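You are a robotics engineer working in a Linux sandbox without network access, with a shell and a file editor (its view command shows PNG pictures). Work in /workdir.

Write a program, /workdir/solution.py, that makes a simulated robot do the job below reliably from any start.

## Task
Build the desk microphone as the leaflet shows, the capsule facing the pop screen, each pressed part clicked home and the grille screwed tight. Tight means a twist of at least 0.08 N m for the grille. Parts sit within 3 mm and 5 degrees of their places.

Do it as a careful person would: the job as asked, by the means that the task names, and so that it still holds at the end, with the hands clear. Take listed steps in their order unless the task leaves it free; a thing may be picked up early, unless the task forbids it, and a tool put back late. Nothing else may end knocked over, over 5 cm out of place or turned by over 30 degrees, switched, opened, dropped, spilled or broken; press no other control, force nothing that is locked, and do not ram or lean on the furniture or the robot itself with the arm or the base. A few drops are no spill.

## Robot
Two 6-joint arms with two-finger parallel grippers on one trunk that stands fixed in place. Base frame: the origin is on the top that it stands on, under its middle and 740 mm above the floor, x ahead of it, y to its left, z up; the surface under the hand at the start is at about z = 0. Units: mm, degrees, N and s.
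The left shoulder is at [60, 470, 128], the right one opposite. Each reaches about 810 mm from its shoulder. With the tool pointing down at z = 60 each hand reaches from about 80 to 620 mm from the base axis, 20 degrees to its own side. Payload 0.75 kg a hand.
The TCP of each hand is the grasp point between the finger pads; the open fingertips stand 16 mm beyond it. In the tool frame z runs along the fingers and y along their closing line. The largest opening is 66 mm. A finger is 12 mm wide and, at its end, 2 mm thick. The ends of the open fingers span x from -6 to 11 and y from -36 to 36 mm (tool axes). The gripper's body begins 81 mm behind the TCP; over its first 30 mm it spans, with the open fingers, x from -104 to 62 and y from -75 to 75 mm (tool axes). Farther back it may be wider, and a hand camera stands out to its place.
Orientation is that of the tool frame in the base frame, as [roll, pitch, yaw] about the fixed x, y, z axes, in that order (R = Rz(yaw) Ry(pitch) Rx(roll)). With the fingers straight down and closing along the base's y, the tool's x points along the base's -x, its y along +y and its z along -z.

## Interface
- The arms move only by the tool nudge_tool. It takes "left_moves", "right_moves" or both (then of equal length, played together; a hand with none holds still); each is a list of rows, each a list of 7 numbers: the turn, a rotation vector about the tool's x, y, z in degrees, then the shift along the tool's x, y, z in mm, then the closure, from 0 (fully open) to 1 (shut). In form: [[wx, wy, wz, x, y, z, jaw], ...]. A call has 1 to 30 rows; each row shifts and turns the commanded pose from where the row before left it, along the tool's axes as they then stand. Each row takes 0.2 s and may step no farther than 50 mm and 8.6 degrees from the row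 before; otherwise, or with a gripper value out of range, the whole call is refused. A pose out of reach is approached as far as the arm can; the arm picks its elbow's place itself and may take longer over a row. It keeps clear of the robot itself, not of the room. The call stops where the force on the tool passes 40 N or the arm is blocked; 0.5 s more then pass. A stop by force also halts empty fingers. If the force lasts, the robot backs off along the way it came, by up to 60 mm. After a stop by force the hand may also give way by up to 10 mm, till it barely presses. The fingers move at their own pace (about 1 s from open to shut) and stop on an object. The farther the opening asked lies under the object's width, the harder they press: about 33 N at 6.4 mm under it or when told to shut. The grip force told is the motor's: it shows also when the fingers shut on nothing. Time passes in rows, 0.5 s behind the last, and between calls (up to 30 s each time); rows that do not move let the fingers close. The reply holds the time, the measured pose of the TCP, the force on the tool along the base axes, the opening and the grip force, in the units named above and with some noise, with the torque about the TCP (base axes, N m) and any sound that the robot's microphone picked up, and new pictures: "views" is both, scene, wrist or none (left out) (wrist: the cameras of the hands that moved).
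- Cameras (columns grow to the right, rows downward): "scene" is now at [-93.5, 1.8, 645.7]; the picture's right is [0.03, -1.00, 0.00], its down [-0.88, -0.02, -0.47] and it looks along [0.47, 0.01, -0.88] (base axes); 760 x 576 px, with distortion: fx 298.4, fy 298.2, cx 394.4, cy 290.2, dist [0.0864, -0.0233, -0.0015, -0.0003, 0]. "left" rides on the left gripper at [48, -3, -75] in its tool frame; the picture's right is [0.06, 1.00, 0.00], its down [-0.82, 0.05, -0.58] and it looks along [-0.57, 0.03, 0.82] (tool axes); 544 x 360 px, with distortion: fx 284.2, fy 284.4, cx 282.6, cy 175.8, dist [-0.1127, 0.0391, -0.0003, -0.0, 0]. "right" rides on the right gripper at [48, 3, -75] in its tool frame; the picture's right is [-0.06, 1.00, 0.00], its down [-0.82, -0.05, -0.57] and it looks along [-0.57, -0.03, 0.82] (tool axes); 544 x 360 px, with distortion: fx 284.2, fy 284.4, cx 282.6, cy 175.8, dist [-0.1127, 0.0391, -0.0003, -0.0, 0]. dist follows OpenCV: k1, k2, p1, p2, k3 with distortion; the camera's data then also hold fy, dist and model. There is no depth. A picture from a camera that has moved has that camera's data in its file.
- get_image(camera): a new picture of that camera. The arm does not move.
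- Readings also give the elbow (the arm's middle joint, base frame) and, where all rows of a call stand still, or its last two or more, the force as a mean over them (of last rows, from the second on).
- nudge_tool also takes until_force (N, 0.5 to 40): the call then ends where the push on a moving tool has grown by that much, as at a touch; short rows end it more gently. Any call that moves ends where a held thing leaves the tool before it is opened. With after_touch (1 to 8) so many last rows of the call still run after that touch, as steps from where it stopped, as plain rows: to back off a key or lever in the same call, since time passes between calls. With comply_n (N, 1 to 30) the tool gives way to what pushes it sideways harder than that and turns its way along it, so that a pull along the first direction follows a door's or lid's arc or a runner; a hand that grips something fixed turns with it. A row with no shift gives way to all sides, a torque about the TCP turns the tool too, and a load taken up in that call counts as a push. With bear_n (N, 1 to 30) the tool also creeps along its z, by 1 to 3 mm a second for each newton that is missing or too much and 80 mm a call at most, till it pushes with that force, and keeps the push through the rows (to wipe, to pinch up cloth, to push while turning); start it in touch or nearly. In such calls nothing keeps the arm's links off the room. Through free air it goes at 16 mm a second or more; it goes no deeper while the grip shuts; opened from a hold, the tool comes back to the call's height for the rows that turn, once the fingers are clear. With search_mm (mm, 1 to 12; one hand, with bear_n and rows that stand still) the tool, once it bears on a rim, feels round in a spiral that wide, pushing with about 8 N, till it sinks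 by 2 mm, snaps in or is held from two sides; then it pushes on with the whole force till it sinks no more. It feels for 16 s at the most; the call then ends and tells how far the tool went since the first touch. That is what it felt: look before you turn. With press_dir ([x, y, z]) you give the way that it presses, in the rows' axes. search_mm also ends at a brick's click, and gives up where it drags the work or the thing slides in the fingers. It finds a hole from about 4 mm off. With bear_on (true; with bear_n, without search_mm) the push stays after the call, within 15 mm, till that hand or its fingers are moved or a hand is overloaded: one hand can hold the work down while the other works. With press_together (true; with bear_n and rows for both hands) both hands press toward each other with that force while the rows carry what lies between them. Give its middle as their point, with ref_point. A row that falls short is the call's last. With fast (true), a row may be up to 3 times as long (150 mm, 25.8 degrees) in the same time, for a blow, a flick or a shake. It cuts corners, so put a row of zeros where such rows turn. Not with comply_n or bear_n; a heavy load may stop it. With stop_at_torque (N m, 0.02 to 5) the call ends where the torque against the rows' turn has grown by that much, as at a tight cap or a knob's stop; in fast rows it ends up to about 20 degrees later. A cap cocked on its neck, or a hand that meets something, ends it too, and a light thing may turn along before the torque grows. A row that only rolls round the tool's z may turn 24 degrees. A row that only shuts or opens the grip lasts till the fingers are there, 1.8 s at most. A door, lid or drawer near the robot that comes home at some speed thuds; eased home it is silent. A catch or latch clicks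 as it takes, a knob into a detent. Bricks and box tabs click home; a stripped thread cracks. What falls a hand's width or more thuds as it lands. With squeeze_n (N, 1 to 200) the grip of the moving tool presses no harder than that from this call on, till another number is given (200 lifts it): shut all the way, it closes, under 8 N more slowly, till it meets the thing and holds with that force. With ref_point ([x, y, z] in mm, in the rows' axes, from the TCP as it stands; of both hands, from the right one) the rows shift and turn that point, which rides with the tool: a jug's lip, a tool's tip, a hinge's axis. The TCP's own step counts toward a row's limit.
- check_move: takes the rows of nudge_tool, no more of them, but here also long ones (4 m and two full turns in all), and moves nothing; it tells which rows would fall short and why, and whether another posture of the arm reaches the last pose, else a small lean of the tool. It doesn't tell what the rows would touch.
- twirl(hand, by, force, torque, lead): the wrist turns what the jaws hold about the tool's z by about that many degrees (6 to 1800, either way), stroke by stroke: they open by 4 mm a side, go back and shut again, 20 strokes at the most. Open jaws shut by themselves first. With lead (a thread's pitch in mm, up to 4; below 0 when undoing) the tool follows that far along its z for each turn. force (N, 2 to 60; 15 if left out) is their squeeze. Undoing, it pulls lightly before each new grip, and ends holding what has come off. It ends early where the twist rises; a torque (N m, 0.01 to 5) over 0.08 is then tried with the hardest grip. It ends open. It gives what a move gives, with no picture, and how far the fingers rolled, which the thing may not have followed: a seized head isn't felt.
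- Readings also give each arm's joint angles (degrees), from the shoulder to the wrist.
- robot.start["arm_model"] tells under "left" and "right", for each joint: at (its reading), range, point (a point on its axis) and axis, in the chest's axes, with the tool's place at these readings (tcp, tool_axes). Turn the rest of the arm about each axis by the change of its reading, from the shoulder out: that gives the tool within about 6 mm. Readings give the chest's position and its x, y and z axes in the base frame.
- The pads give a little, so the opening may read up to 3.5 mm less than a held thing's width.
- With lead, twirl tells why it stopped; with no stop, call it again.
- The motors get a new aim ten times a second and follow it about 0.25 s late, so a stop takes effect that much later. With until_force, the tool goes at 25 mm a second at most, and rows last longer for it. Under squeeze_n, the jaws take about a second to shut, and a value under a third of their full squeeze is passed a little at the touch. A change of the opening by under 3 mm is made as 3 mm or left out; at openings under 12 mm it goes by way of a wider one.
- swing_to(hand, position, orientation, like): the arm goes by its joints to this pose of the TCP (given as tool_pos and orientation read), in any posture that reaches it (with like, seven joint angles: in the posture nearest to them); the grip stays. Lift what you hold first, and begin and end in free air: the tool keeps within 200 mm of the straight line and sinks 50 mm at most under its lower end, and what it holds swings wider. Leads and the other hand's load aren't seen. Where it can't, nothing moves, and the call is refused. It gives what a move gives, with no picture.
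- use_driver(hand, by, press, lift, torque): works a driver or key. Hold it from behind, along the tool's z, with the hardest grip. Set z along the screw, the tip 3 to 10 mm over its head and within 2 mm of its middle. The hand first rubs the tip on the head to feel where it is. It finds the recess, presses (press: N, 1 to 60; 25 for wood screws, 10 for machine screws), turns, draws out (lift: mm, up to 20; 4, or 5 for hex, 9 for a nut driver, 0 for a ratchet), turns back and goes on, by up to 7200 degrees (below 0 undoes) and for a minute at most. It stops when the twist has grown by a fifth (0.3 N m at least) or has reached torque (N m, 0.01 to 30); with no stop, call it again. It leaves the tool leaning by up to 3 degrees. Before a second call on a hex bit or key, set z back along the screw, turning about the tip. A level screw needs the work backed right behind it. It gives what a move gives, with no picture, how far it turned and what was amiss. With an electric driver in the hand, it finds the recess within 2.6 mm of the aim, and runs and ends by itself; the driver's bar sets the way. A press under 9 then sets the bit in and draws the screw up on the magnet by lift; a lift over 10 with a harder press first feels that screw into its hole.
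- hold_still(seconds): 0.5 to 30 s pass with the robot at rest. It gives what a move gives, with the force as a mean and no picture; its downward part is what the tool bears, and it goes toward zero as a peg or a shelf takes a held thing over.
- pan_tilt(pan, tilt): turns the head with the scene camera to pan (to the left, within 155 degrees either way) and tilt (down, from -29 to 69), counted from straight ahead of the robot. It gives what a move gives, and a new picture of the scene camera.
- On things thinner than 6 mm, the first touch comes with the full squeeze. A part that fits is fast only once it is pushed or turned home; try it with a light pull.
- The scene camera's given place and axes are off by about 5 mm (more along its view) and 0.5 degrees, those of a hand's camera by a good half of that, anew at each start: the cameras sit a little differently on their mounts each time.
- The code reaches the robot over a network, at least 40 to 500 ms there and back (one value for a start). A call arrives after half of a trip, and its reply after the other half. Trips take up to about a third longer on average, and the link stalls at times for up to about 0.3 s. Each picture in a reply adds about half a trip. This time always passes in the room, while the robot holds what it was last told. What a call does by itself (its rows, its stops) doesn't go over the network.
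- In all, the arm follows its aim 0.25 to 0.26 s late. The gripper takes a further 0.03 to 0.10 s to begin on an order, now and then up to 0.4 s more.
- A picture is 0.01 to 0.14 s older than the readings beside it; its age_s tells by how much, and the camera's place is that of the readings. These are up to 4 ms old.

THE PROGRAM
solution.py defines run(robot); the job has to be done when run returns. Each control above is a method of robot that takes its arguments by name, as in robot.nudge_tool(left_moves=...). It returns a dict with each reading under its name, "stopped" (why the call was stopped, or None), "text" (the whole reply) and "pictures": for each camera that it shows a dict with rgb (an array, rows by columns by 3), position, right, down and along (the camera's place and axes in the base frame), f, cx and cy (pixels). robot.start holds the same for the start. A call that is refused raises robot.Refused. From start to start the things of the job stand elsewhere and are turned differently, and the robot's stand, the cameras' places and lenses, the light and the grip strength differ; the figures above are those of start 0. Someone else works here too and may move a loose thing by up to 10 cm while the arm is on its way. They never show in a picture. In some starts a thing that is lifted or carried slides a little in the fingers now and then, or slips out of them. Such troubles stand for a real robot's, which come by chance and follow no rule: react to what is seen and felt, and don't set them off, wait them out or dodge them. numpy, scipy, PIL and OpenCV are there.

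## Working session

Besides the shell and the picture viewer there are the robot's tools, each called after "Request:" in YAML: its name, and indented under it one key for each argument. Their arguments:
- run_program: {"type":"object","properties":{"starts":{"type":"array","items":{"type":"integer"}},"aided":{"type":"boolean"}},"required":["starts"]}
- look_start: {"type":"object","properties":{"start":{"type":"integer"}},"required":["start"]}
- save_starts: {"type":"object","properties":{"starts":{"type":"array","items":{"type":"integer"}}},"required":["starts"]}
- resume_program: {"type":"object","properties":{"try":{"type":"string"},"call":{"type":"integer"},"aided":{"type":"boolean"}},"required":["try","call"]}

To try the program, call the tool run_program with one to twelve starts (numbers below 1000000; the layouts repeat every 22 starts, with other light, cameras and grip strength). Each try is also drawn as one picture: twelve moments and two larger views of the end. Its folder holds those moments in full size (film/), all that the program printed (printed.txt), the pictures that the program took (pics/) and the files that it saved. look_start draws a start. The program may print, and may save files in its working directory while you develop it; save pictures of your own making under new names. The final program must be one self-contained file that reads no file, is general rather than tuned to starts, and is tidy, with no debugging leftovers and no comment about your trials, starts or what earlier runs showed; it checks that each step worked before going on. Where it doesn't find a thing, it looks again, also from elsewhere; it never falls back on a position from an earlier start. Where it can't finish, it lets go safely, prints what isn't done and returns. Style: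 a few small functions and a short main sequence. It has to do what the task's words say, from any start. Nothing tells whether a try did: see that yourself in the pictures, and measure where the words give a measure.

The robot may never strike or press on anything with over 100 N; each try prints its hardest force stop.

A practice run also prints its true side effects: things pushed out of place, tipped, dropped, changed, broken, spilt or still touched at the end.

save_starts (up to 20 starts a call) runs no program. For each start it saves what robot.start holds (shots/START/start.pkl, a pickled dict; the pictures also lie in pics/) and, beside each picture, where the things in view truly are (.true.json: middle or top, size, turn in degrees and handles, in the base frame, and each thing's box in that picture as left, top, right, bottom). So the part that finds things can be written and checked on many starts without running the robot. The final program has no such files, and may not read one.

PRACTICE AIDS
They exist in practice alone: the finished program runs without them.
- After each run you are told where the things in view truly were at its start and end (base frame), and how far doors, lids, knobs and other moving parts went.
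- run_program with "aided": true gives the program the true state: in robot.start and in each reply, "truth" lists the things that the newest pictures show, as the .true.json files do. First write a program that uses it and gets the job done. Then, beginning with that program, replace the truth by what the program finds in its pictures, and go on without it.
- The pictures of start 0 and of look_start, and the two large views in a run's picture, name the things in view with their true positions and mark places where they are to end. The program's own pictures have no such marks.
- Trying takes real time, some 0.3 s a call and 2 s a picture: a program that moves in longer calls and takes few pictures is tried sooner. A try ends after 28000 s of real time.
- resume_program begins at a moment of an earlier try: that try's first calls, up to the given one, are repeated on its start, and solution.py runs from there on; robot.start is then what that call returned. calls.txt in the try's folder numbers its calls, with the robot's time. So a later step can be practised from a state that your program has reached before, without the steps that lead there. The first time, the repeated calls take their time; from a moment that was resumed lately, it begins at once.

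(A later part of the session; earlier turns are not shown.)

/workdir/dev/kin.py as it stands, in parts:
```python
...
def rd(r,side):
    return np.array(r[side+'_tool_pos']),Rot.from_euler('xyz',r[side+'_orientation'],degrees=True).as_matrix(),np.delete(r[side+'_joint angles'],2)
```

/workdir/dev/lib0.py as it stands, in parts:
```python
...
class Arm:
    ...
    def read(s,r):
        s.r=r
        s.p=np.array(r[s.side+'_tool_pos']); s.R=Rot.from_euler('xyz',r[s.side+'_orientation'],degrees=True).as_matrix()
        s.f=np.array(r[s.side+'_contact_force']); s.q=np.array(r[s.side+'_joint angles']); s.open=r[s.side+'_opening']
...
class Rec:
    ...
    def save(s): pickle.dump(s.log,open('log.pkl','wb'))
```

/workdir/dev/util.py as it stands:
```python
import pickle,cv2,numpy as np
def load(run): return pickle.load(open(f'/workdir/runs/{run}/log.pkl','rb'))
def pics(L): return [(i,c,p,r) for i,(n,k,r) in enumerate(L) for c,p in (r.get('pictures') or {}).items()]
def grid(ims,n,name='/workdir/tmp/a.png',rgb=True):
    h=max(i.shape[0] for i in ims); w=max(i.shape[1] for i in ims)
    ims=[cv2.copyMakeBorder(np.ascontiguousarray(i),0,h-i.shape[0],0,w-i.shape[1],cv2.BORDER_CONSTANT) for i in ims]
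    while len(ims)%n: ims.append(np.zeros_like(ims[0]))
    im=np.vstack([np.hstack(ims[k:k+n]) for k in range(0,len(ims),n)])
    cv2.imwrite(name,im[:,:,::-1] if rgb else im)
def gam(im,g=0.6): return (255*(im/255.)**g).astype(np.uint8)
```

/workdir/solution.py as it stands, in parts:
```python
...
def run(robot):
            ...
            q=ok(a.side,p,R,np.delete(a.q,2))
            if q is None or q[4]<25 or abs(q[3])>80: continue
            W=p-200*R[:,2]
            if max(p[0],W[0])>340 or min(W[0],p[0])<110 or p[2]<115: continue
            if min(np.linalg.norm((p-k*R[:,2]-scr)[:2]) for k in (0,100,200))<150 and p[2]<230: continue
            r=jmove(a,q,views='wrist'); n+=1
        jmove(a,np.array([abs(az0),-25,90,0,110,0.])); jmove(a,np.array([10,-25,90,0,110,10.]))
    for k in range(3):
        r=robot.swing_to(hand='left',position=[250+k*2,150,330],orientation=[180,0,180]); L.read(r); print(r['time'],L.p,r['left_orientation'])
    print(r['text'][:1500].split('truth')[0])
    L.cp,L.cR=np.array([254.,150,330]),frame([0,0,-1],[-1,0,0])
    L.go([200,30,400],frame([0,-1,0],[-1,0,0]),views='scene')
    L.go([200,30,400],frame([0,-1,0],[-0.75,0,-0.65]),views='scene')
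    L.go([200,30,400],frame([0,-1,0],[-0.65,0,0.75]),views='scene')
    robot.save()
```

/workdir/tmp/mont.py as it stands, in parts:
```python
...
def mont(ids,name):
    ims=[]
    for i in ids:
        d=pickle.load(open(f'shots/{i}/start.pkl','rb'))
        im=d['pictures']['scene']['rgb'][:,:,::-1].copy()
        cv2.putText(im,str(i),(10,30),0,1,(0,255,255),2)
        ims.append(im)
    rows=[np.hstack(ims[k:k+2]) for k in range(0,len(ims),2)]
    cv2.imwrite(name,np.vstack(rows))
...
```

View /workdir/tmp/a.png

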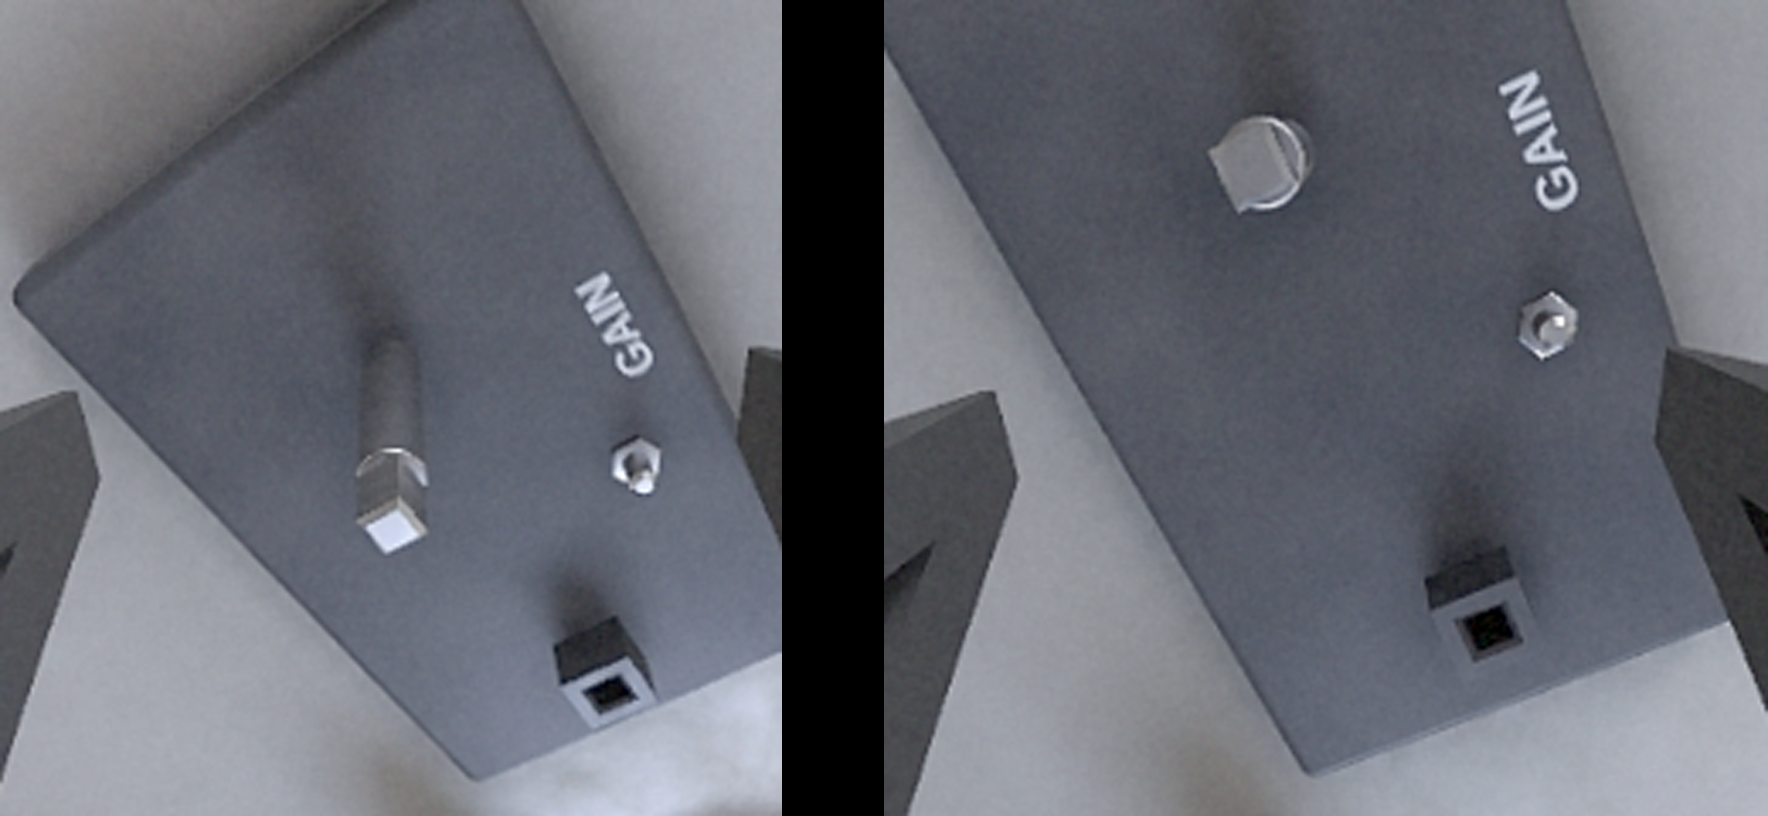

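```bash
cd /workdir; cat > dev/vis.py <<'E'
import cv2
import numpy as np
from scipy.spatial.transform import Rotation
np.set_printoptions(precision=2, suppress=True, linewidth=200)
X, Y, Z = np.eye(3)

def unit(v):
    v = np.asarray(v, float)
    return v / np.maximum(np.linalg.norm(v, axis=-1, keepdims=True), 1e-9)

def pose(place=(0, 0, 0), axes=np.eye(3)):
    T = np.eye(4)
    T[:3, :3], T[:3, 3] = axes, place
    return T

def shift(x=0, y=0, z=0):
    return pose((x, y, z))

def turn(axis, degrees):
    return pose(axes=Rotation.from_rotvec(np.asarray(axis) * degrees, degrees=True).as_matrix())

def twist(v):
    return pose(v[3:], Rotation.from_rotvec(v[:3], degrees=True).as_matrix())

def untwist(T):
    return np.r_[Rotation.from_matrix(T[:3, :3]).as_rotvec(degrees=True), T[:3, 3]]

def inv(T):
    return pose(-T[:3, :3].T @ T[:3, 3], T[:3, :3].T)

def apply(T, points):
    return np.asarray(points) @ T[:3, :3].T + T[:3, 3]

class Solid:
    """A round or square prism along z with softened edges; a hole is only its mouth's outline."""
    def __init__(s, size, z0, z1, at=(0, 0), bevel=0.5, crease=1.0, weight=1.0, mark=False, n=None, base=1.0):
        s.round = np.isscalar(size)
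        s.half = np.r_[np.broadcast_to(size, 2), z1 - z0] / 2
        s.mid = np.r_[at, (z0 + z1) / 2]
        s.bevel, s.crease, s.weight, s.mark, s.base = bevel, crease, weight, mark, base
        s.n = n or [int(np.clip(round(2 * h / 2.5), 3, 24)) for h in s.half]

    def edges(s, eye):
        """points, tangents and the two face normals at each"""
        h = s.half - (0 if s.mark else s.bevel)
        out = []
        def add(p, t, a, b):
            out.append(np.stack(np.broadcast_arrays(p, t, a, b), 1))
        if s.round:
            a = np.linspace(0, 2 * np.pi, 3 * s.n[0] + 6, endpoint=False)
            r = np.c_[np.cos(a), np.sin(a), 0 * a]
            for up in ([1] if s.mark else [1, -1]):
                add(r * h[0] + up * h[2] * Z, np.cross(Z, r), up * Z, r)
            if not s.mark:
                e = eye - s.mid
                half = np.arccos(min(s.half[0] / max(np.hypot(e[0], e[1]), 1e-6), 1))
                for b in np.arctan2(e[1], e[0]) + np.array([half, -half]):
                    r = np.array([np.cos(b), np.sin(b), 0])
                    add(r * h[0] + np.outer(np.linspace(-.85, .85, s.n[2]), Z * h[2]), Z, r, r)
        else:
            E = np.eye(3)
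            for i, j, k in ((0, 1, 2), (1, 0, 2), (2, 0, 1)):
                for a in (1, -1):
                    for b in (1, -1):
                        if not s.mark or (k == 2 and b == 1):
                            line = np.outer(np.linspace(-1, 1, 2 * s.n[i] + 1)[1::2], E[i] * h[i])
                            add(line + a * h[j] * E[j] + b * h[k] * E[k], E[i], b * E[k], a * E[j])
        return np.concatenate(out).transpose(1, 0, 2)

    def outline(s, eye):
        p, t, a, b = s.edges(eye)
        p = p + s.mid
        v = unit(eye - p)
        fa, fb = (a * v).sum(1), (b * v).sum(1)
        if s.mark:
            return p, t, s.weight * (fa > 0.15)
        limb = (a == b).all(1)
        crease = (fa > 0) & (fb > 0) & ~limb
        n = np.where((crease | limb)[:, None], a + b, a * np.abs(fb)[:, None] + b * np.abs(fa)[:, None])
        w = np.where(crease, s.crease * np.clip(4 * np.minimum(fa, fb), 0, 1), (fa > 0) | (fb > 0))
        w = np.where(limb, np.clip(4 * np.hypot(v[:, 0], v[:, 1]) - .4, 0, 1), w) * np.where(a[:, 2] < 0, s.base, 1)
        return p + s.bevel * unit(n), t, s.weight * w

    def hides(s, points, eye, grow=-0.4):
        if s.mark:
            return np.zeros(len(points), bool)
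        o, d, h = eye - s.mid, points - eye, s.half + grow
        d = np.where(np.abs(d) < 1e-9, 1e-9, d)
        ends = np.sort([(-h - o) / d, (h - o) / d], 0)
        near, far = ends[0].max(1), ends[1].min(1)
        if s.round:
            a, b = (d[:, :2] ** 2).sum(1), d[:, :2] @ o[:2]
            root = np.sqrt(np.maximum(b * b - a * (o[:2] @ o[:2] - h[0] ** 2), 0))
            near, far = np.maximum(near, (-b - root) / a), np.minimum(far, (-b + root) / a)
        return (near < far) & (near < 1) & (far > 0)

def outline(shape, eye):
    out = []
    for s in shape:
        p, t, w = s.outline(eye)
        for o in shape:
            if o is not s:
                w = w * ~o.hides(p, eye)
        out.append((p, t, w))
    return [np.concatenate(x) for x in zip(*out)]

class Picture:
    def __init__(s, pic):
        s.rgb = pic['rgb']
        s.read = pose(pic['position'], np.column_stack([pic['right'], pic['down'], pic['along']]))
        s.read[:3, :3] = Rotation.from_matrix(s.read[:3, :3]).as_matrix()
        s.focal = np.array([pic['f'], pic.get('fy', pic['f'])])
        s.centre = np.array([pic['cx'], pic['cy']])
        s.dist = np.asarray(pic.get('dist', np.zeros(5)), float)
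        s.tone = np.sqrt(cv2.GaussianBlur(s.rgb.astype(np.float32), (0, 0), 0.7) + 4)
        s.free = np.ones(s.rgb.shape[:2], np.uint8)
        s._maps = None

    def project(s, points):
        k1, k2, p1, p2, k3 = s.dist
        x, y = np.clip(points[..., :2] / np.maximum(points[..., 2:], 1), -1.6, 1.6).T
        r = x * x + y * y
        g = 1 + r * (k1 + r * (k2 + r * k3))
        return np.array([x * g + 2 * p1 * x * y + p2 * (r + 2 * x * x), y * g + p1 * (r + 2 * y * y) + 2 * p2 * x * y]).T * s.focal + s.centre

    def rays(s, pixels):
        K = np.array([[s.focal[0], 0, s.centre[0]], [0, s.focal[1], s.centre[1]], [0, 0, 1]])
        xy = cv2.undistortPoints(np.asarray(pixels, float).reshape(-1, 1, 2), K, s.dist).reshape(-1, 2)
        return np.c_[xy, np.ones(len(xy))]

    def shows(s, uv):
        h, w = s.free.shape
        u, v = np.round(uv).astype(int).T
        return (u > 2) & (u < w - 3) & (v > 2) & (v < h - 3) & (s.free[v.clip(0, h - 1), u.clip(0, w - 1)] > 0)

    def trace(s, shape, T, cover=()):
        """model points that the picture should show as edges: points, pixels, normals, weights"""
        p, t, w = outline(shape, inv(T)[:3, 3])
        pc = apply(T, p)
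        for other, U in cover:
            for o in other:
                w = w * ~o.hides(apply(inv(U), pc), inv(U)[:3, 3], 1.0)
        uv = s.project(pc)
        along = s.project(apply(T, p + 0.1 * t)) - uv
        keep = (w > 0.02) & s.shows(uv) & (pc[:, 2] > 20)
        return p[keep], uv[keep], unit(along[keep])[:, ::-1] * [1, -1], w[keep], keep

    def profile(s, uv, n, reach):
        d = np.arange(-reach - 1, reach + 1.01, 0.5)
        at = uv[:, None, None] + d[None, :, None, None] * n[:, None, None] + np.array([-1.2, 0, 1.2])[:, None] * (n[:, ::-1] * [1, -1])[:, None, None]
        at = at.reshape(len(uv), -1, 2).astype(np.float32)
        line = cv2.remap(s.tone, at[..., 0], at[..., 1], cv2.INTER_LINEAR, borderMode=cv2.BORDER_REPLICATE).reshape(len(uv), len(d), 3, 3).mean(2)
        g = (line[:, 2:] - line[:, :-2])
        grey = g.mean(2, keepdims=True)
        return d[1:-1], np.sqrt(grey[..., 0] ** 2 + 1.0 * ((g - grey) ** 2).sum(2))

    def nearest_edges(s, uv, n, spread):
        d, g = s.profile(uv, n, np.ceil(2.5 * spread))
        peak = (g[:, 1:-1] >= g[:, :-2]) & (g[:, 1:-1] > g[:, 2:])
        merit = peak * np.sqrt(np.maximum(g[:, 1:-1] - 0.04, 0)) * np.exp(-0.5 * (d[1:-1] / spread) ** 2)
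        k, i = merit.argmax(1) + 1, np.arange(len(g))
        a, b, c = g[i, k - 1], g[i, k], g[i, k + 1]
        off = d[k] + 0.25 * (a - c) / np.minimum(a - 2 * b + c, -1e-6)
        ok = merit.max(1) > 0
        return np.where(ok, off, 0), ok * b * b / (b * b + 0.2 ** 2)

    def maps(s):
        if s._maps is None:
            tone = cv2.GaussianBlur(s.tone, (0, 0), 0.8)
            gx, gy = (cv2.Sobel(tone, cv2.CV_32F, a, 1 - a, scale=1 / 8) for a in (1, 0))
            xx, xy, yy = ((a * b).mean(2) for a, b in ((gx, gx), (gx, gy), (gy, gy)))
            m = [np.sqrt(np.maximum(xx * c * c + 2 * xy * c * n + yy * n * n, 0)) for c, n in ((np.cos(a), np.sin(a)) for a in np.arange(12) * np.pi / 12)]
            m = [np.tanh(np.maximum(m[k] - m[k - 6], 0) / 0.2) for k in range(12)]
            s._maps = np.array([np.where(s.free > 0, x, 0.15) for x in m], np.float32)
        return s._maps

    def slide(s, shape, T, reach, cover=()):
        """best shift of the whole outline within the picture: score, pose"""
        p, uv, n, w, _ = s.trace(shape, T, cover)
        if len(p) < 10:
            return 0, T
        maps = np.pad(s.maps(), ((0, 0), (reach, reach), (reach, reach)), constant_values=0.15)
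        total = np.zeros((2 * reach + 1,) * 2, np.float32)
        for (u, v), k, weight in zip(np.round(uv).astype(int), np.round(np.arctan2(n[:, 1], n[:, 0]) * 12 / np.pi).astype(int) % 12, w):
            total += weight * maps[k, v:v + 2 * reach + 1, u:u + 2 * reach + 1]
        dv, du = np.array(np.unravel_index(total.argmax(), total.shape)) - reach
        a, b = unit(s.rays([uv.mean(0), uv.mean(0) + [du, dv]]))
        return total.max() / w.sum(), twist(np.r_[np.degrees(np.cross(a, b)), 0, 0, 0]) @ T

def jacobian(pic, T, p, n):
    uv = pic.project(apply(T, p))
    return np.column_stack([((pic.project(apply(T @ twist(0.01 * e), p)) - uv) * n).sum(1) / 0.01 for e in np.eye(6)])

def refine(pic, shape, T, sigma, spreads=(5, 3, 2, 1.5, 1.2, 1.2), cover=(), prior=None):
    prior = T if prior is None else prior
    P = np.diag(1 / np.asarray(sigma, float) ** 2)
    for spread in spreads:
        p, uv, n, w0, _ = pic.trace(shape, T, cover)
        if len(p) < 8:
            return T, 0, P
        off, strength = pic.nearest_edges(uv, n, spread)
        J, was, step = jacobian(pic, T, p, n), untwist(inv(prior) @ T), np.zeros(6)
        for _ in range(5):
            w = w0 * strength / (1 + ((off - J @ step) / (0.6 * spread)) ** 2) ** 2 / 4
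            H = J.T * w @ J + P
            step = np.linalg.solve(H, J.T * w @ off - P @ was)
        T = T @ twist(step)
    return T, 4 * w.sum() / w0.sum(), H

def draw(pic, items, scale=2, crop=None, g=0.6):
    im = (255 * (pic.rgb / 255.) ** g).astype(np.uint8)
    im = np.where(pic.free[..., None] > 0, im, im * [1, .8, .8]).astype(np.uint8)
    im = cv2.resize(im, None, fx=scale, fy=scale, interpolation=cv2.INTER_CUBIC)
    for k, it in enumerate(items):
        p, uv, n, w, _ = pic.trace(*it)
        for a in (uv + .5) * scale - .5:
            cv2.circle(im, tuple(np.round(a * 16).astype(int)), 14, [(0, 255, 0), (255, 0, 255), (255, 255, 0), (0, 255, 255)][k % 4], -1, cv2.LINE_AA, 4)
    if crop is not None:
        x, y, w, h = [int(c * scale) for c in crop]
        im = im[max(y, 0):y + h, max(x, 0):x + w]
    return im
E
cat > tmp/f1.py <<'E'
import sys; sys.path.insert(0,'dev')
from util import *
from vis import *
def foot(d):
    h,px,py,gx,gy,sx,sy,sh,ph=d
    return [Solid((180,110),0,h,bevel=2,crease=0,n=[24,16,3]),Solid(12,h,ph,(px,py),weight=.5,base=0,n=[5,5,12]),Solid((9,9),ph,74,(px,py),base=0,n=[4,4,4]),
      Solid(12,h,h+2,(gx,gy),weight=.5,n=[4,4,3]),Solid(5,h+2,h+12,(gx,gy),weight=.5,base=0,n=[3,3,3]),Solid((18,18),h,sh,(sx,sy),weight=.7,base=.3,n=[6,6,4]),Solid((9,9),sh,sh,(sx,sy),mark=True,n=[4,4,3])]
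if __name__=='__main__':
  P=pics(load('007_start2'))
  F=shift(223,-43,0)@turn(Z,-64)
  ims=[]
  for k in (29,20,26,23):
    pic=Picture(P[k][2])
    pic.free[110:,:200]=0; pic.free[100:,370:]=0
    sh=foot([14,35,5,-12,-30,-60,0,30,60])
    T=inv(pic.read)@F
    sc,T1=pic.slide(sh[:1],T,40)
    T2,q,H=refine(pic,sh[:1],T1,[5,5,5,20,20,20])
    print(sc,q,untwist(inv(pic.read)@F@inv(T2)))
    ims.append(draw(pic,[(sh,T2),(sh[:1],T)],2,(60,0,400,260)))
  grid(ims,2)
E
python3 tmp/f1.py
```

```text
0.6559345057753266 0.8337881174064816 [ 1.12  0.75 -1.67 -6.47 -0.78  2.11]
0.7815382215711806 0.9281829337455377 [ 1.55 -0.41 -1.37 -3.06  1.23  2.46]
0.8820724487304688 0.8536226591285291 [ 1.44  0.38 -0.84 -2.25 -0.98  0.73]
0.5064117113749186 0.7082128586400395 [-2.17 -0.44 -1.49 -3.22  0.26  2.24]
```

View /workdir/tmp/a.png

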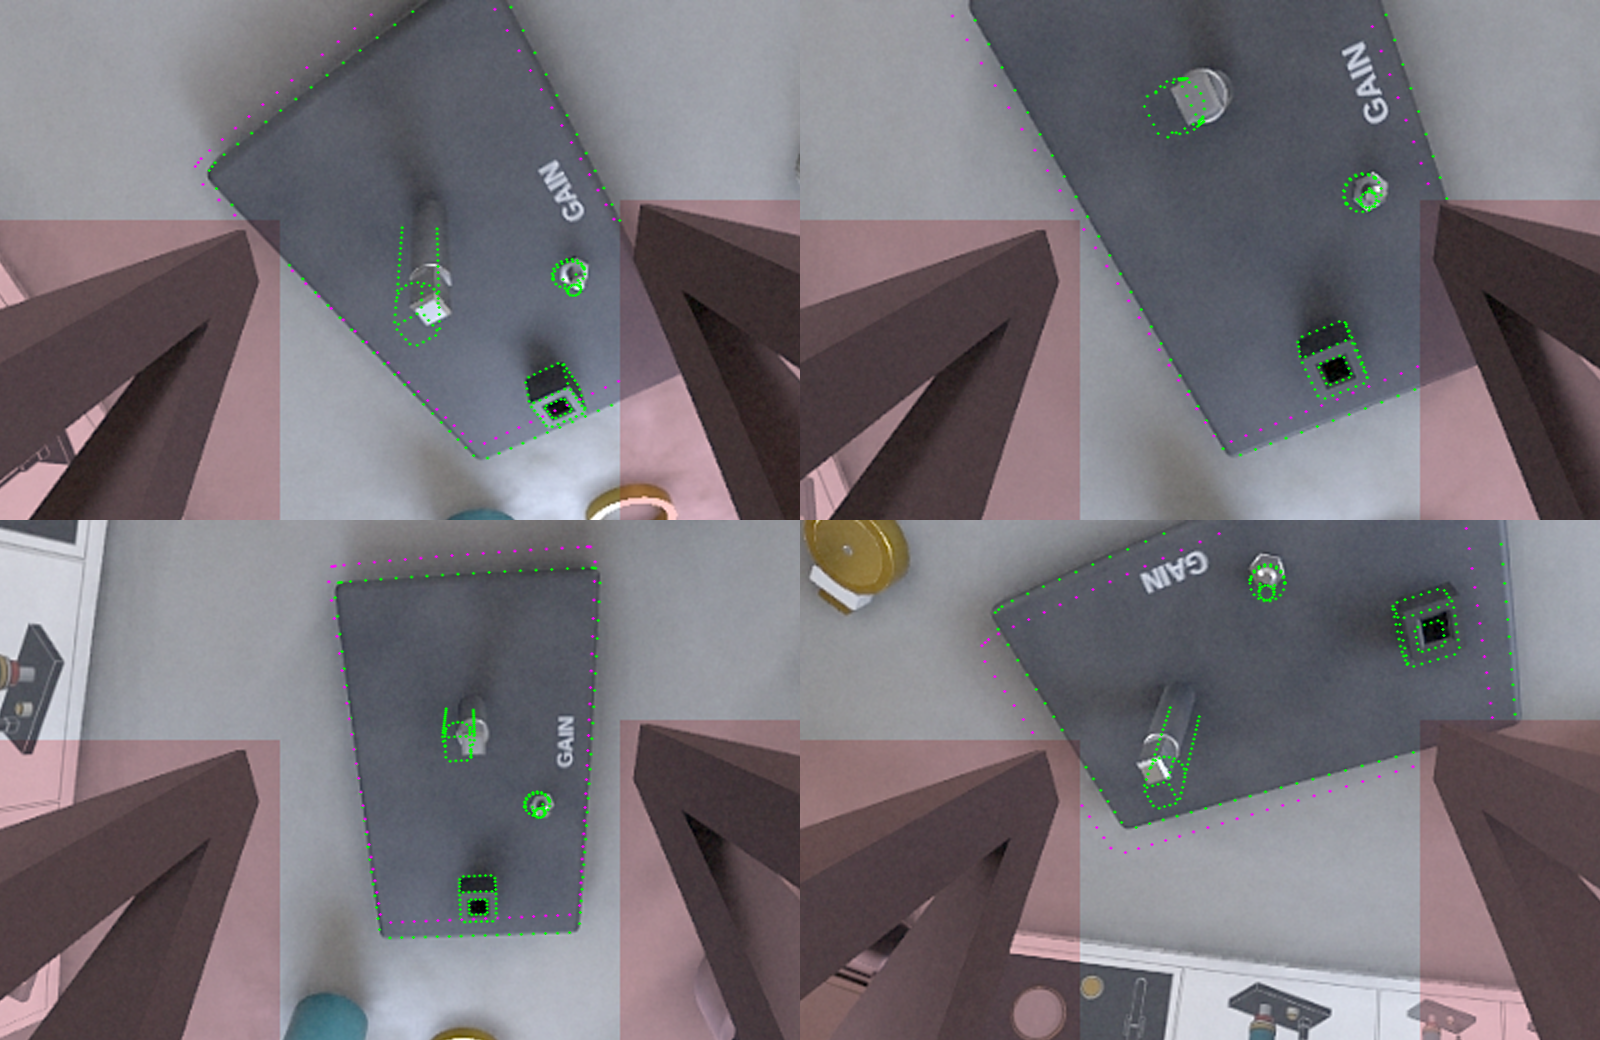

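```bash
cd /workdir; python3 - <<'E'
import sys; sys.path.insert(0,'dev')
from util import *
from vis import *
for i in (0,1,2,3):
    d=pickle.load(open(f'shots/{i}/start.pkl','rb'))
    for s in ('left','right'):
        T=pose(d[s+'_tool_pos'],Rotation.from_euler('xyz',d[s+'_orientation'],degrees=True).as_matrix())
        p=d['pictures'][s]; print(i,s,untwist(inv(T)@Picture(p).read),p['f'],p['cx'],p['cy'],p['dist'])
P=pics(load('007_start2'))
ims=[]
for cam in ('right',):
    A=np.array([p['rgb'] for i,c,p,r in P if c==cam]); m=np.percentile(A,70,axis=0).astype(np.uint8)
    im=cv2.resize(gam(m,.6),None,fx=3,fy=3,interpolation=cv2.INTER_CUBIC)
    for x in range(0,544,50): cv2.line(im,(x*3+1,0),(x*3+1,1080),(255,255,0),1); cv2.putText(im,str(x),(x*3+3,15),0,.5,(255,0,0))
    for y in range(0,360,50): cv2.line(im,(0,y*3+1),(1700,y*3+1),(255,255,0),1); cv2.putText(im,str(y),(3,y*3),0,.5,(255,0,0))
    ims.append(im)
grid(ims,1)
E
```

```text
0 left [-28.09 -26.54  83.66  47.36  -3.66 -75.1 ] 284.2 282.6 175.8 [-0.11  0.04 -0.   -0.    0.  ]
0 right [-26.9  -28.58  90.28  47.85   4.09 -73.29] 284.2 282.6 175.8 [-0.11  0.04 -0.   -0.    0.  ]
1 left [-27.9  -26.44  83.6   47.39  -3.25 -75.06] 284.2 282.6 175.8 [-0.11  0.04 -0.   -0.    0.  ]
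1 right [-26.7  -28.5   90.18  47.84   3.71 -73.58] 284.2 282.6 175.8 [-0.11  0.04 -0.   -0.    0.  ]
2 left [-28.07 -26.56  83.59  47.23  -3.44 -75.41] 284.2 282.6 175.8 [-0.11  0.04 -0.   -0.    0.  ]
2 right [-26.86 -28.53  90.18  48.38   3.54 -73.28] 284.2 282.6 175.8 [-0.11  0.04 -0.   -0.    0.  ]
3 left [-28.08 -26.38  83.61  47.99  -3.58 -75.08] 284.2 282.6 175.8 [-0.11  0.04 -0.   -0.    0.  ]
3 right [-26.84 -28.49  90.2   46.77   3.84 -72.99] 284.2 282.6 175.8 [-0.11  0.04 -0.   -0.    0.  ]
```

View /workdir/tmp/a.png

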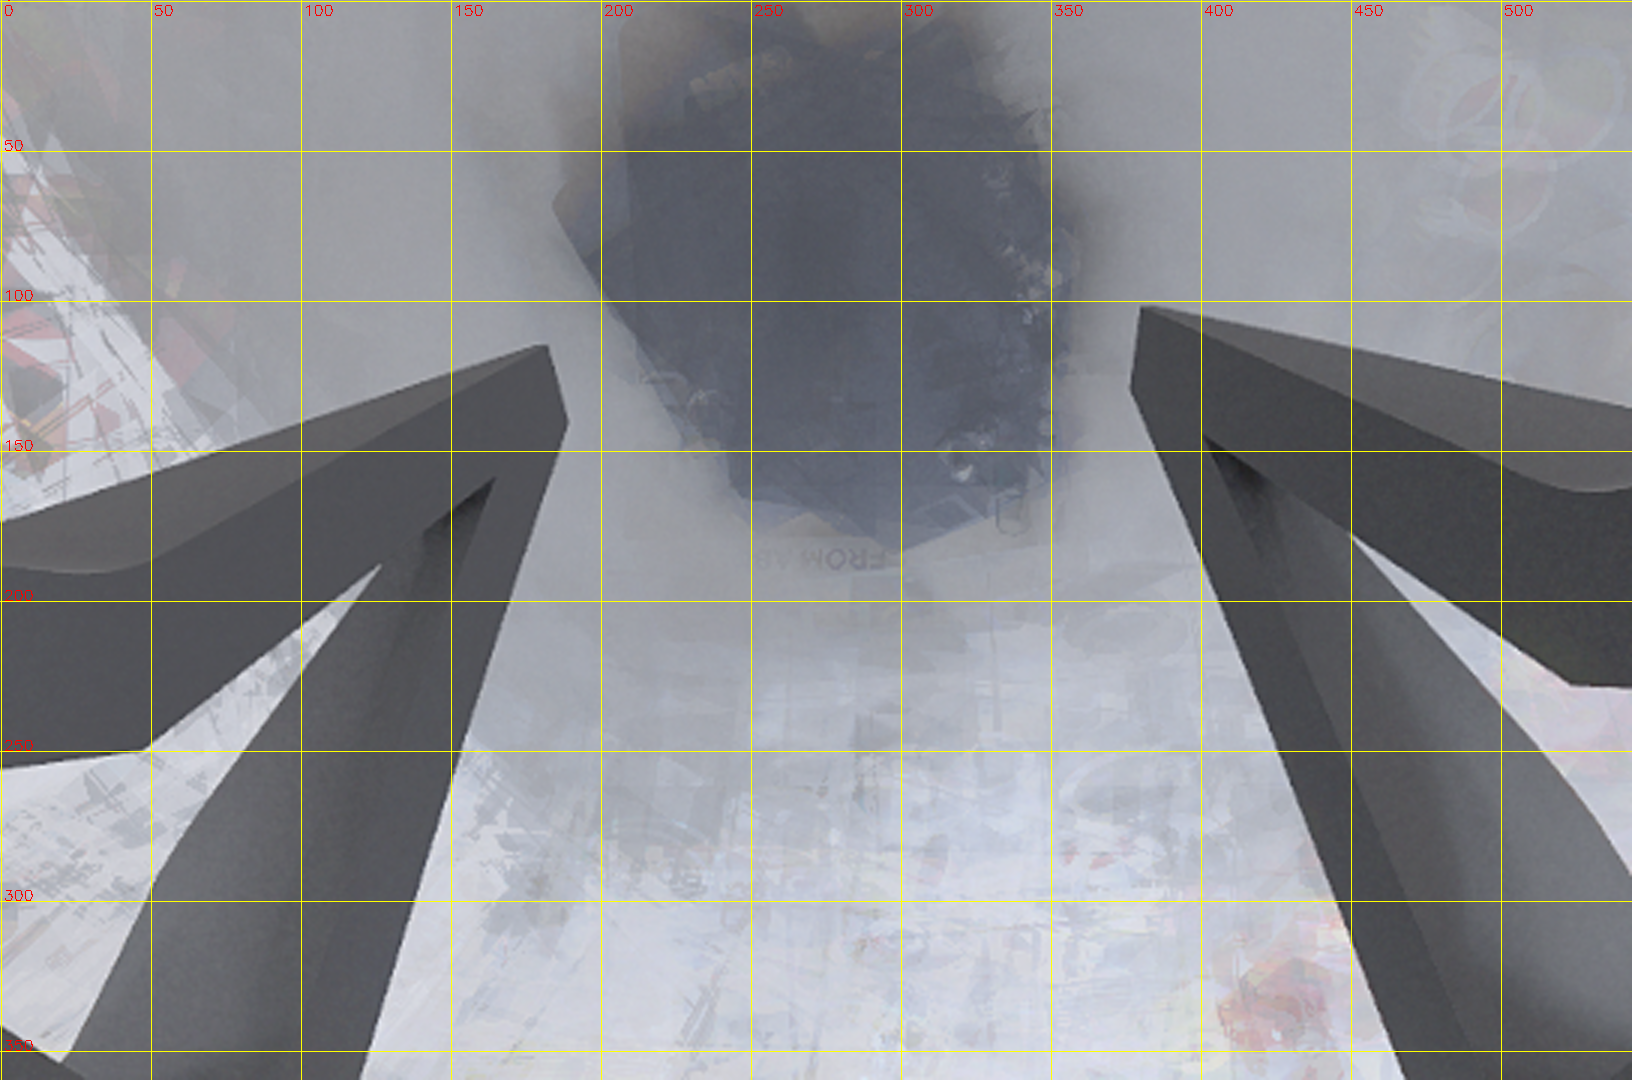

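```bash
cd /workdir; cat > tmp/f2.py <<'E'
import sys; sys.path.insert(0,'dev'); sys.path.insert(0,'tmp')
from util import *
from vis import *
def foot(d):
    h,px,py,gx,gy,sx,sy,sh,ph,pd,sq,top,nd,nh,gd,gh,so,sm=d
    return [Solid((180,110),0,h,bevel=2,crease=0,n=[24,16,3]),Solid(pd,h,ph,(px,py),weight=.5,base=0,n=[5,5,12]),Solid((sq,sq),ph,top,(px,py),base=0,n=[4,4,4]),
      Solid(nd,h,h+nh,(gx,gy),weight=.5,n=[4,4,3]),Solid(gd,h+nh,gh,(gx,gy),weight=.5,base=0,n=[3,3,3]),Solid((so,so),h,sh,(sx,sy),weight=.7,base=.3,n=[6,6,4]),Solid((sm,sm),sh,sh,(sx,sy),mark=True,n=[4,4,3])]
def mask(pic,cam):
    pl={'right':[[(0,160),(188,106),(197,142),(130,360),(0,360)],[(544,125),(374,93),(368,130),(458,360),(544,360)]],
        'left':[[(0,150),(180,103),(186,140),(110,360),(0,360)],[(544,160),(364,112),(358,150),(420,360),(544,360)]]}[cam]
    for p in pl: cv2.fillPoly(pic.free,[np.array(p)],0)
d=np.array([14,40,0,-10,-30,-60,0,30,60,12,9,74,12,2,5,26,18,9.])
V=[]
for run,F in (('007_start2',shift(223,-43,0)@turn(Z,-64)),('007_start11',shift(174,-52,0)@turn(Z,-84)),('007_start13',shift(172,7,0)@turn(Z,-29))):
  for i,c,p,r in pics(load(run))[3:]:
    if c=='scene': continue
    pic=Picture(p); mask(pic,c); sh=foot(d)
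    best=None
    for a in (-4,0,4):
        sc,T1=pic.slide(sh,inv(pic.read)@F@turn(Z,a),45)
        T2,q,H=refine(pic,sh,T1,[5,5,5,20,20,20])
        if best is None or q>best[0]: best=(q,T2)
    pic._maps=None
    V.append([run,c,pic,r,F,best[1],best[0]])
for it in range(4):
    A=np.eye(len(d))*.3; b=np.zeros(len(d))
    for v in V:
        pic=v[2]; sh=foot(d)
        T,q,H=refine(pic,sh,v[5],[5,5,5,20,20,20],(2,1.5,1.2)); v[5]=T; v[6]=q
        if q<.55: continue
        p,uv,n,w0,keep=pic.trace(sh,T); off,st=pic.nearest_edges(uv,n,1.5); w=w0*st/(1+(off/1.)**2)**2
        J=jacobian(pic,T,p,n)
        D=np.column_stack([((pic.project(apply(T,outline(foot(d+.01*e),inv(T)[:3,3])[0][keep]))-uv)*n).sum(1)/.01 for e in np.eye(len(d))]).clip(-10,10)
        Hi=np.linalg.inv(J.T*w@J+np.eye(6)*.01); D=D-J@Hi@(J.T*w@D)
        A+=D.T*w@D; b+=D.T*w@off
    d=d+1.5*np.linalg.solve(A,b); print(d,np.mean([v[6] for v in V]))
print(np.array([v[6] for v in V]))
pickle.dump([(v[0],v[1],v[2].read,{k:x for k,x in v[3].items() if k!='pictures'},v[4],v[5],v[6]) for v in V],open('tmp/V.pkl','wb'))
grid([draw(v[2],[(foot(d),v[5])],2,(80,0,400,230)) for v in V[3:90:15]],2)
E
time python3 tmp/f2.py
```

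```text
[ 14.19  39.72  -0.13 -10.43 -30.23 -60.68   0.1   29.57  60.56  11.63   8.86  73.96  11.91   1.95   4.99  25.58  18.29   9.38] 0.39879384352058916
[ 14.11  39.33  -0.3  -10.91 -30.5  -60.67   0.15  29.46  60.48  11.59   8.61  73.85  11.75   1.63   4.79  25.05  18.31   9.58] 0.40602697664161363
[ 14.12  38.27  -0.41 -11.85 -31.   -60.63   0.17  29.62  59.44  11.73   8.36  72.91  11.62   0.67   4.55  24.33  18.46   9.82] 0.41375688202037536
[ 14.63  37.3   -0.31 -12.39 -31.4  -60.64   0.12  30.22  59.12  11.83   8.31  72.76  11.34   0.57   4.5   24.76  18.44   9.82] 0.42423222914882136
[0.39 0.44 0.46 0.39 0.41 0.34 0.35 0.41 0.42 0.4  0.39 0.47 0.44 0.34 0.37 0.46 0.57 0.49 0.65 0.61 0.47 0.49 0.54 0.61 0.45 0.66 0.65 0.51 0.62 0.43 0.57 0.61 0.28 0.2  0.25 0.27 0.23 0.27 0.55
 0.3  0.4  0.23 0.39 0.2  0.24 0.33 0.26 0.37 0.36 0.53 0.5  0.45 0.47 0.27 0.32 0.48 0.5  0.34 0.36 0.41 0.48 0.5  0.5  0.34 0.45 0.52 0.52 0.5  0.45 0.44 0.54 0.48 0.51 0.52 0.5  0.49 0.45 0.49
 0.46 0.31 0.58 0.37 0.21 0.37 0.32 0.34 0.56 0.48 0.32 0.45 0.42 0.24 0.3  0.32 0.31 0.53]
real	0m29.955s
user	0m28.179s
sys	0m1.542s
```

View /workdir/tmp/a.png

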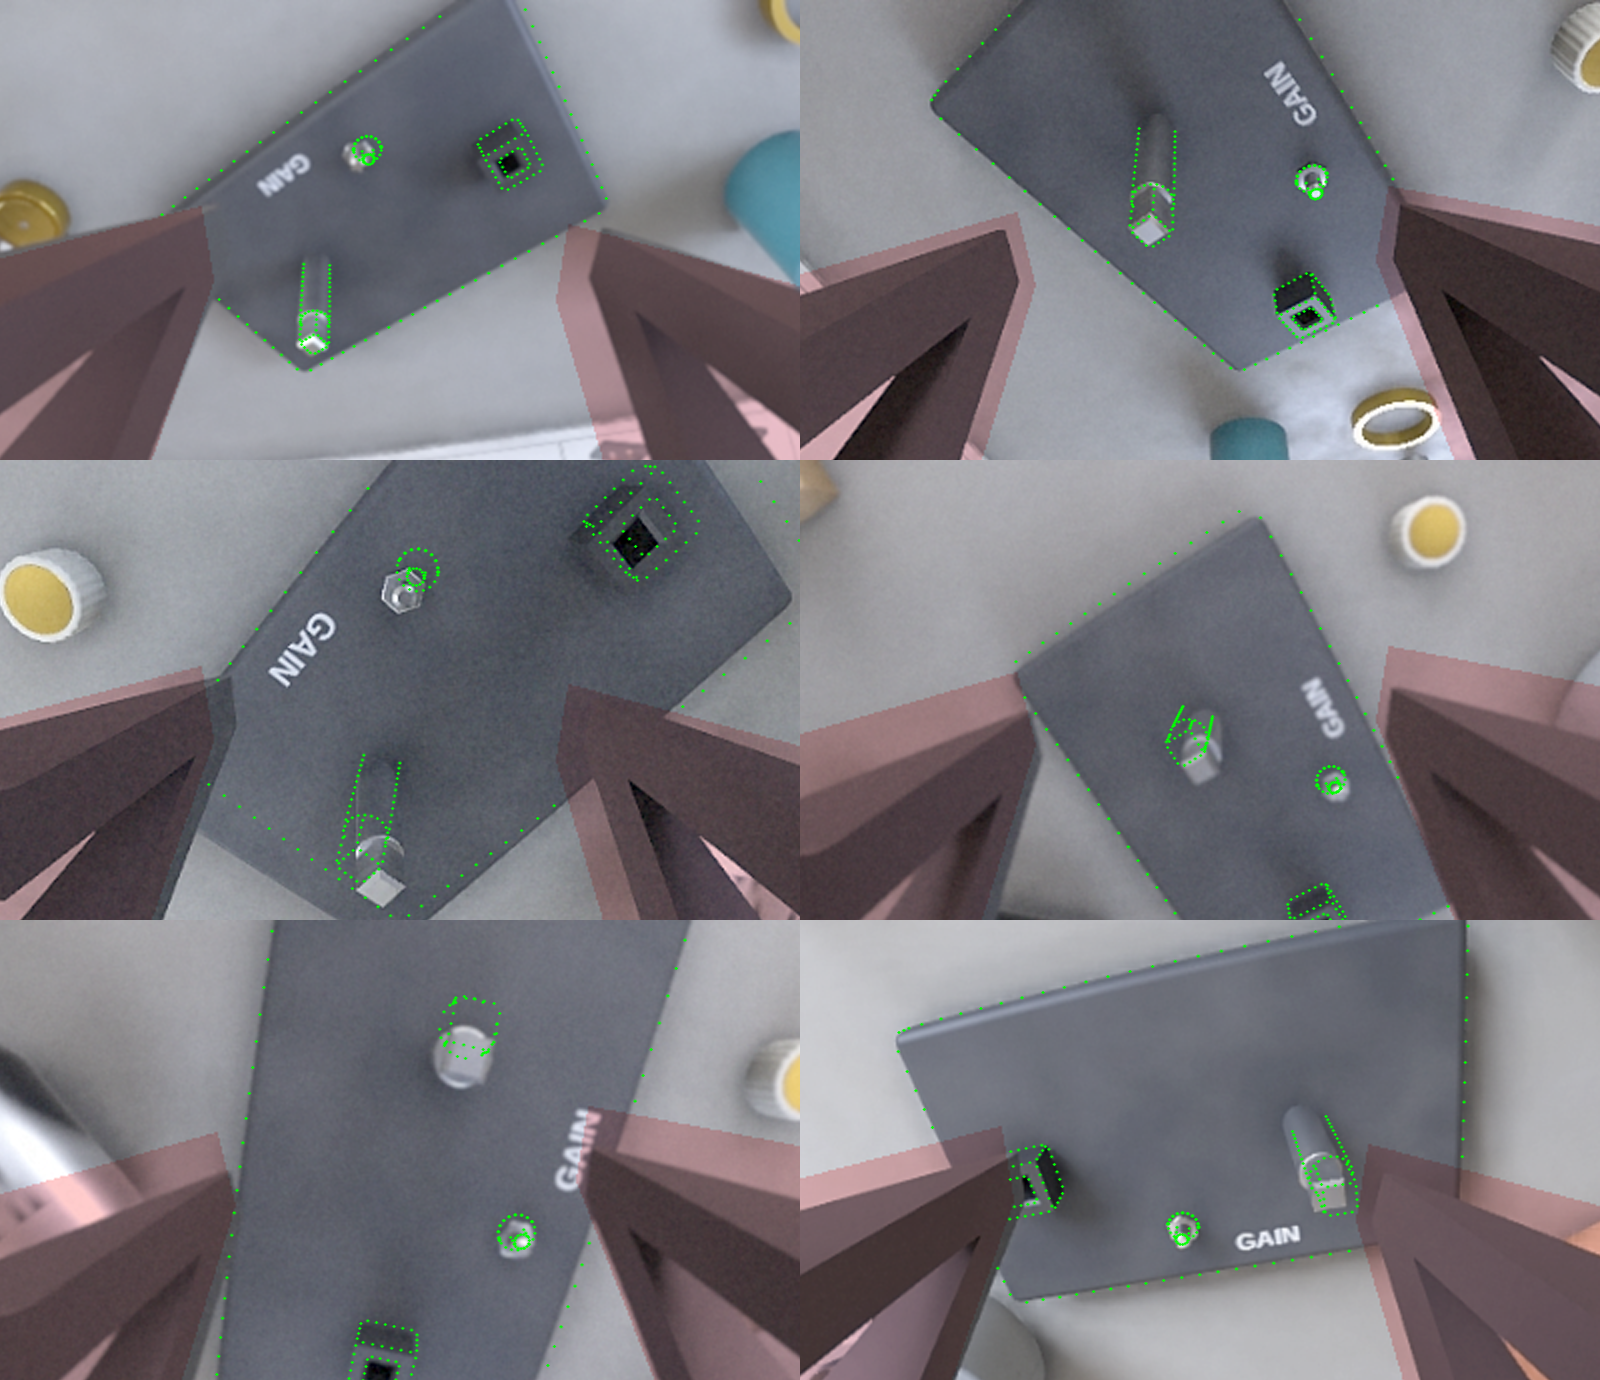

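```bash
cd /workdir; cat dev/lib0.py > solution.py; cat >> solution.py <<'E'
def run(robot):
    robot=Rec(robot)
    robot.swing_to(hand='left',position=[200,330,200],orientation=[180,0,180])
    robot.swing_to(hand='right',position=[130,-200,260],orientation=[180,0,180])
    for j in (0,.25,.5,.75,1.):
        row=[[0,0,0,0,0,0,j]]
        r=robot.nudge_tool(left_moves=row,right_moves=row,views='wrist')
        print(j,r['time'],r['left_opening'],r['right_opening'],r['left_grasp_force'])
    robot.save()
E
```

```text
(no output)
```

Request:
run_program:
  starts: [2]

```text
start 2: the program ran to its end; ended at 11 s after 7 calls; force stops 0; side effects: none; picture: runs/008_start2/film.png
truly, at the start (base frame, mm): microphone foot middle [223.0, -43.0, 37.0], turned -64.0 degrees; stem tube middle [130.0, 208.0, 15.0], turned -135.0 degrees; rubber damper middle [66.0, 215.0, 6.0], turned 34.0 degrees; brass band middle [148.0, 142.0, 5.0], turned 110.0 degrees; body sleeve middle [240.0, 150.0, 32.0], turned 99.0 degrees; gain knob middle [91.0, -71.0, 9.0], turned 125.0 degrees; bottom cup middle [83.0, 338.0, 13.0], turned 100.0 degrees; circuit board middle [191.0, -277.0, 37.0], turned -59.0 degrees; capsule deck middle [77.0, -172.0, 12.0], turned 61.0 degrees; capsule middle [202.0, -203.0, 6.0], turned 142.0 degrees; grille middle [420.0, -271.0, 25.0], turned 66.0 degrees; pop screen middle [245.0, -368.0, 109.0], turned -59.0 degrees; microphone leaflet middle [510.0, 9.0, 133.0], turned -91.0 degrees; parts rack middle [219.0, -325.0, 10.0], turned -59.0 degrees
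truly, at the end (base frame, mm): microphone foot middle [223.0, -43.0, 37.0], turned -64.0 degrees; stem tube middle [130.0, 208.0, 15.0], turned -135.0 degrees; rubber damper middle [66.0, 215.0, 6.0], turned 34.0 degrees; brass band middle [148.0, 142.0, 5.0], turned 110.0 degrees; body sleeve middle [240.0, 150.0, 32.0], turned 99.0 degrees; gain knob middle [91.0, -71.0, 9.0], turned 125.0 degrees; bottom cup middle [83.0, 338.0, 13.0], turned 100.0 degrees; circuit board middle [191.0, -277.0, 37.0], turned -59.0 degrees; capsule deck middle [77.0, -172.0, 12.0], turned 61.0 degrees; capsule middle [202.0, -203.0, 6.0], turned 142.0 degrees; grille middle [420.0, -271.0, 25.0], turned 66.0 degrees; pop screen middle [245.0, -368.0, 109.0], turned -59.0 degrees; parts rack middle [219.0, -325.0, 10.0], turned -59.0 degrees
0 4.9 66.0 66.0 0.0
0.25 6.3 50.0 50.0 0.0
0.5 7.8 33.0 33.0 0.0
0.75 9.2 17.0 17.0 0.1
1.0 10.5 0.0 0.0 26.1
```

```bash
cd /workdir; python3 - <<'E'
import sys; sys.path.insert(0,'dev')
from util import *
P=pics(load('008_start2'))
grid([gam(p['rgb']) for i,c,p,r in P[3:] if c=='right']+[gam(P[-2][2]['rgb']) if P[-2][1]=='left' else gam(P[-1][2]['rgb'])],3)
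E
```

```text
(no output)
```

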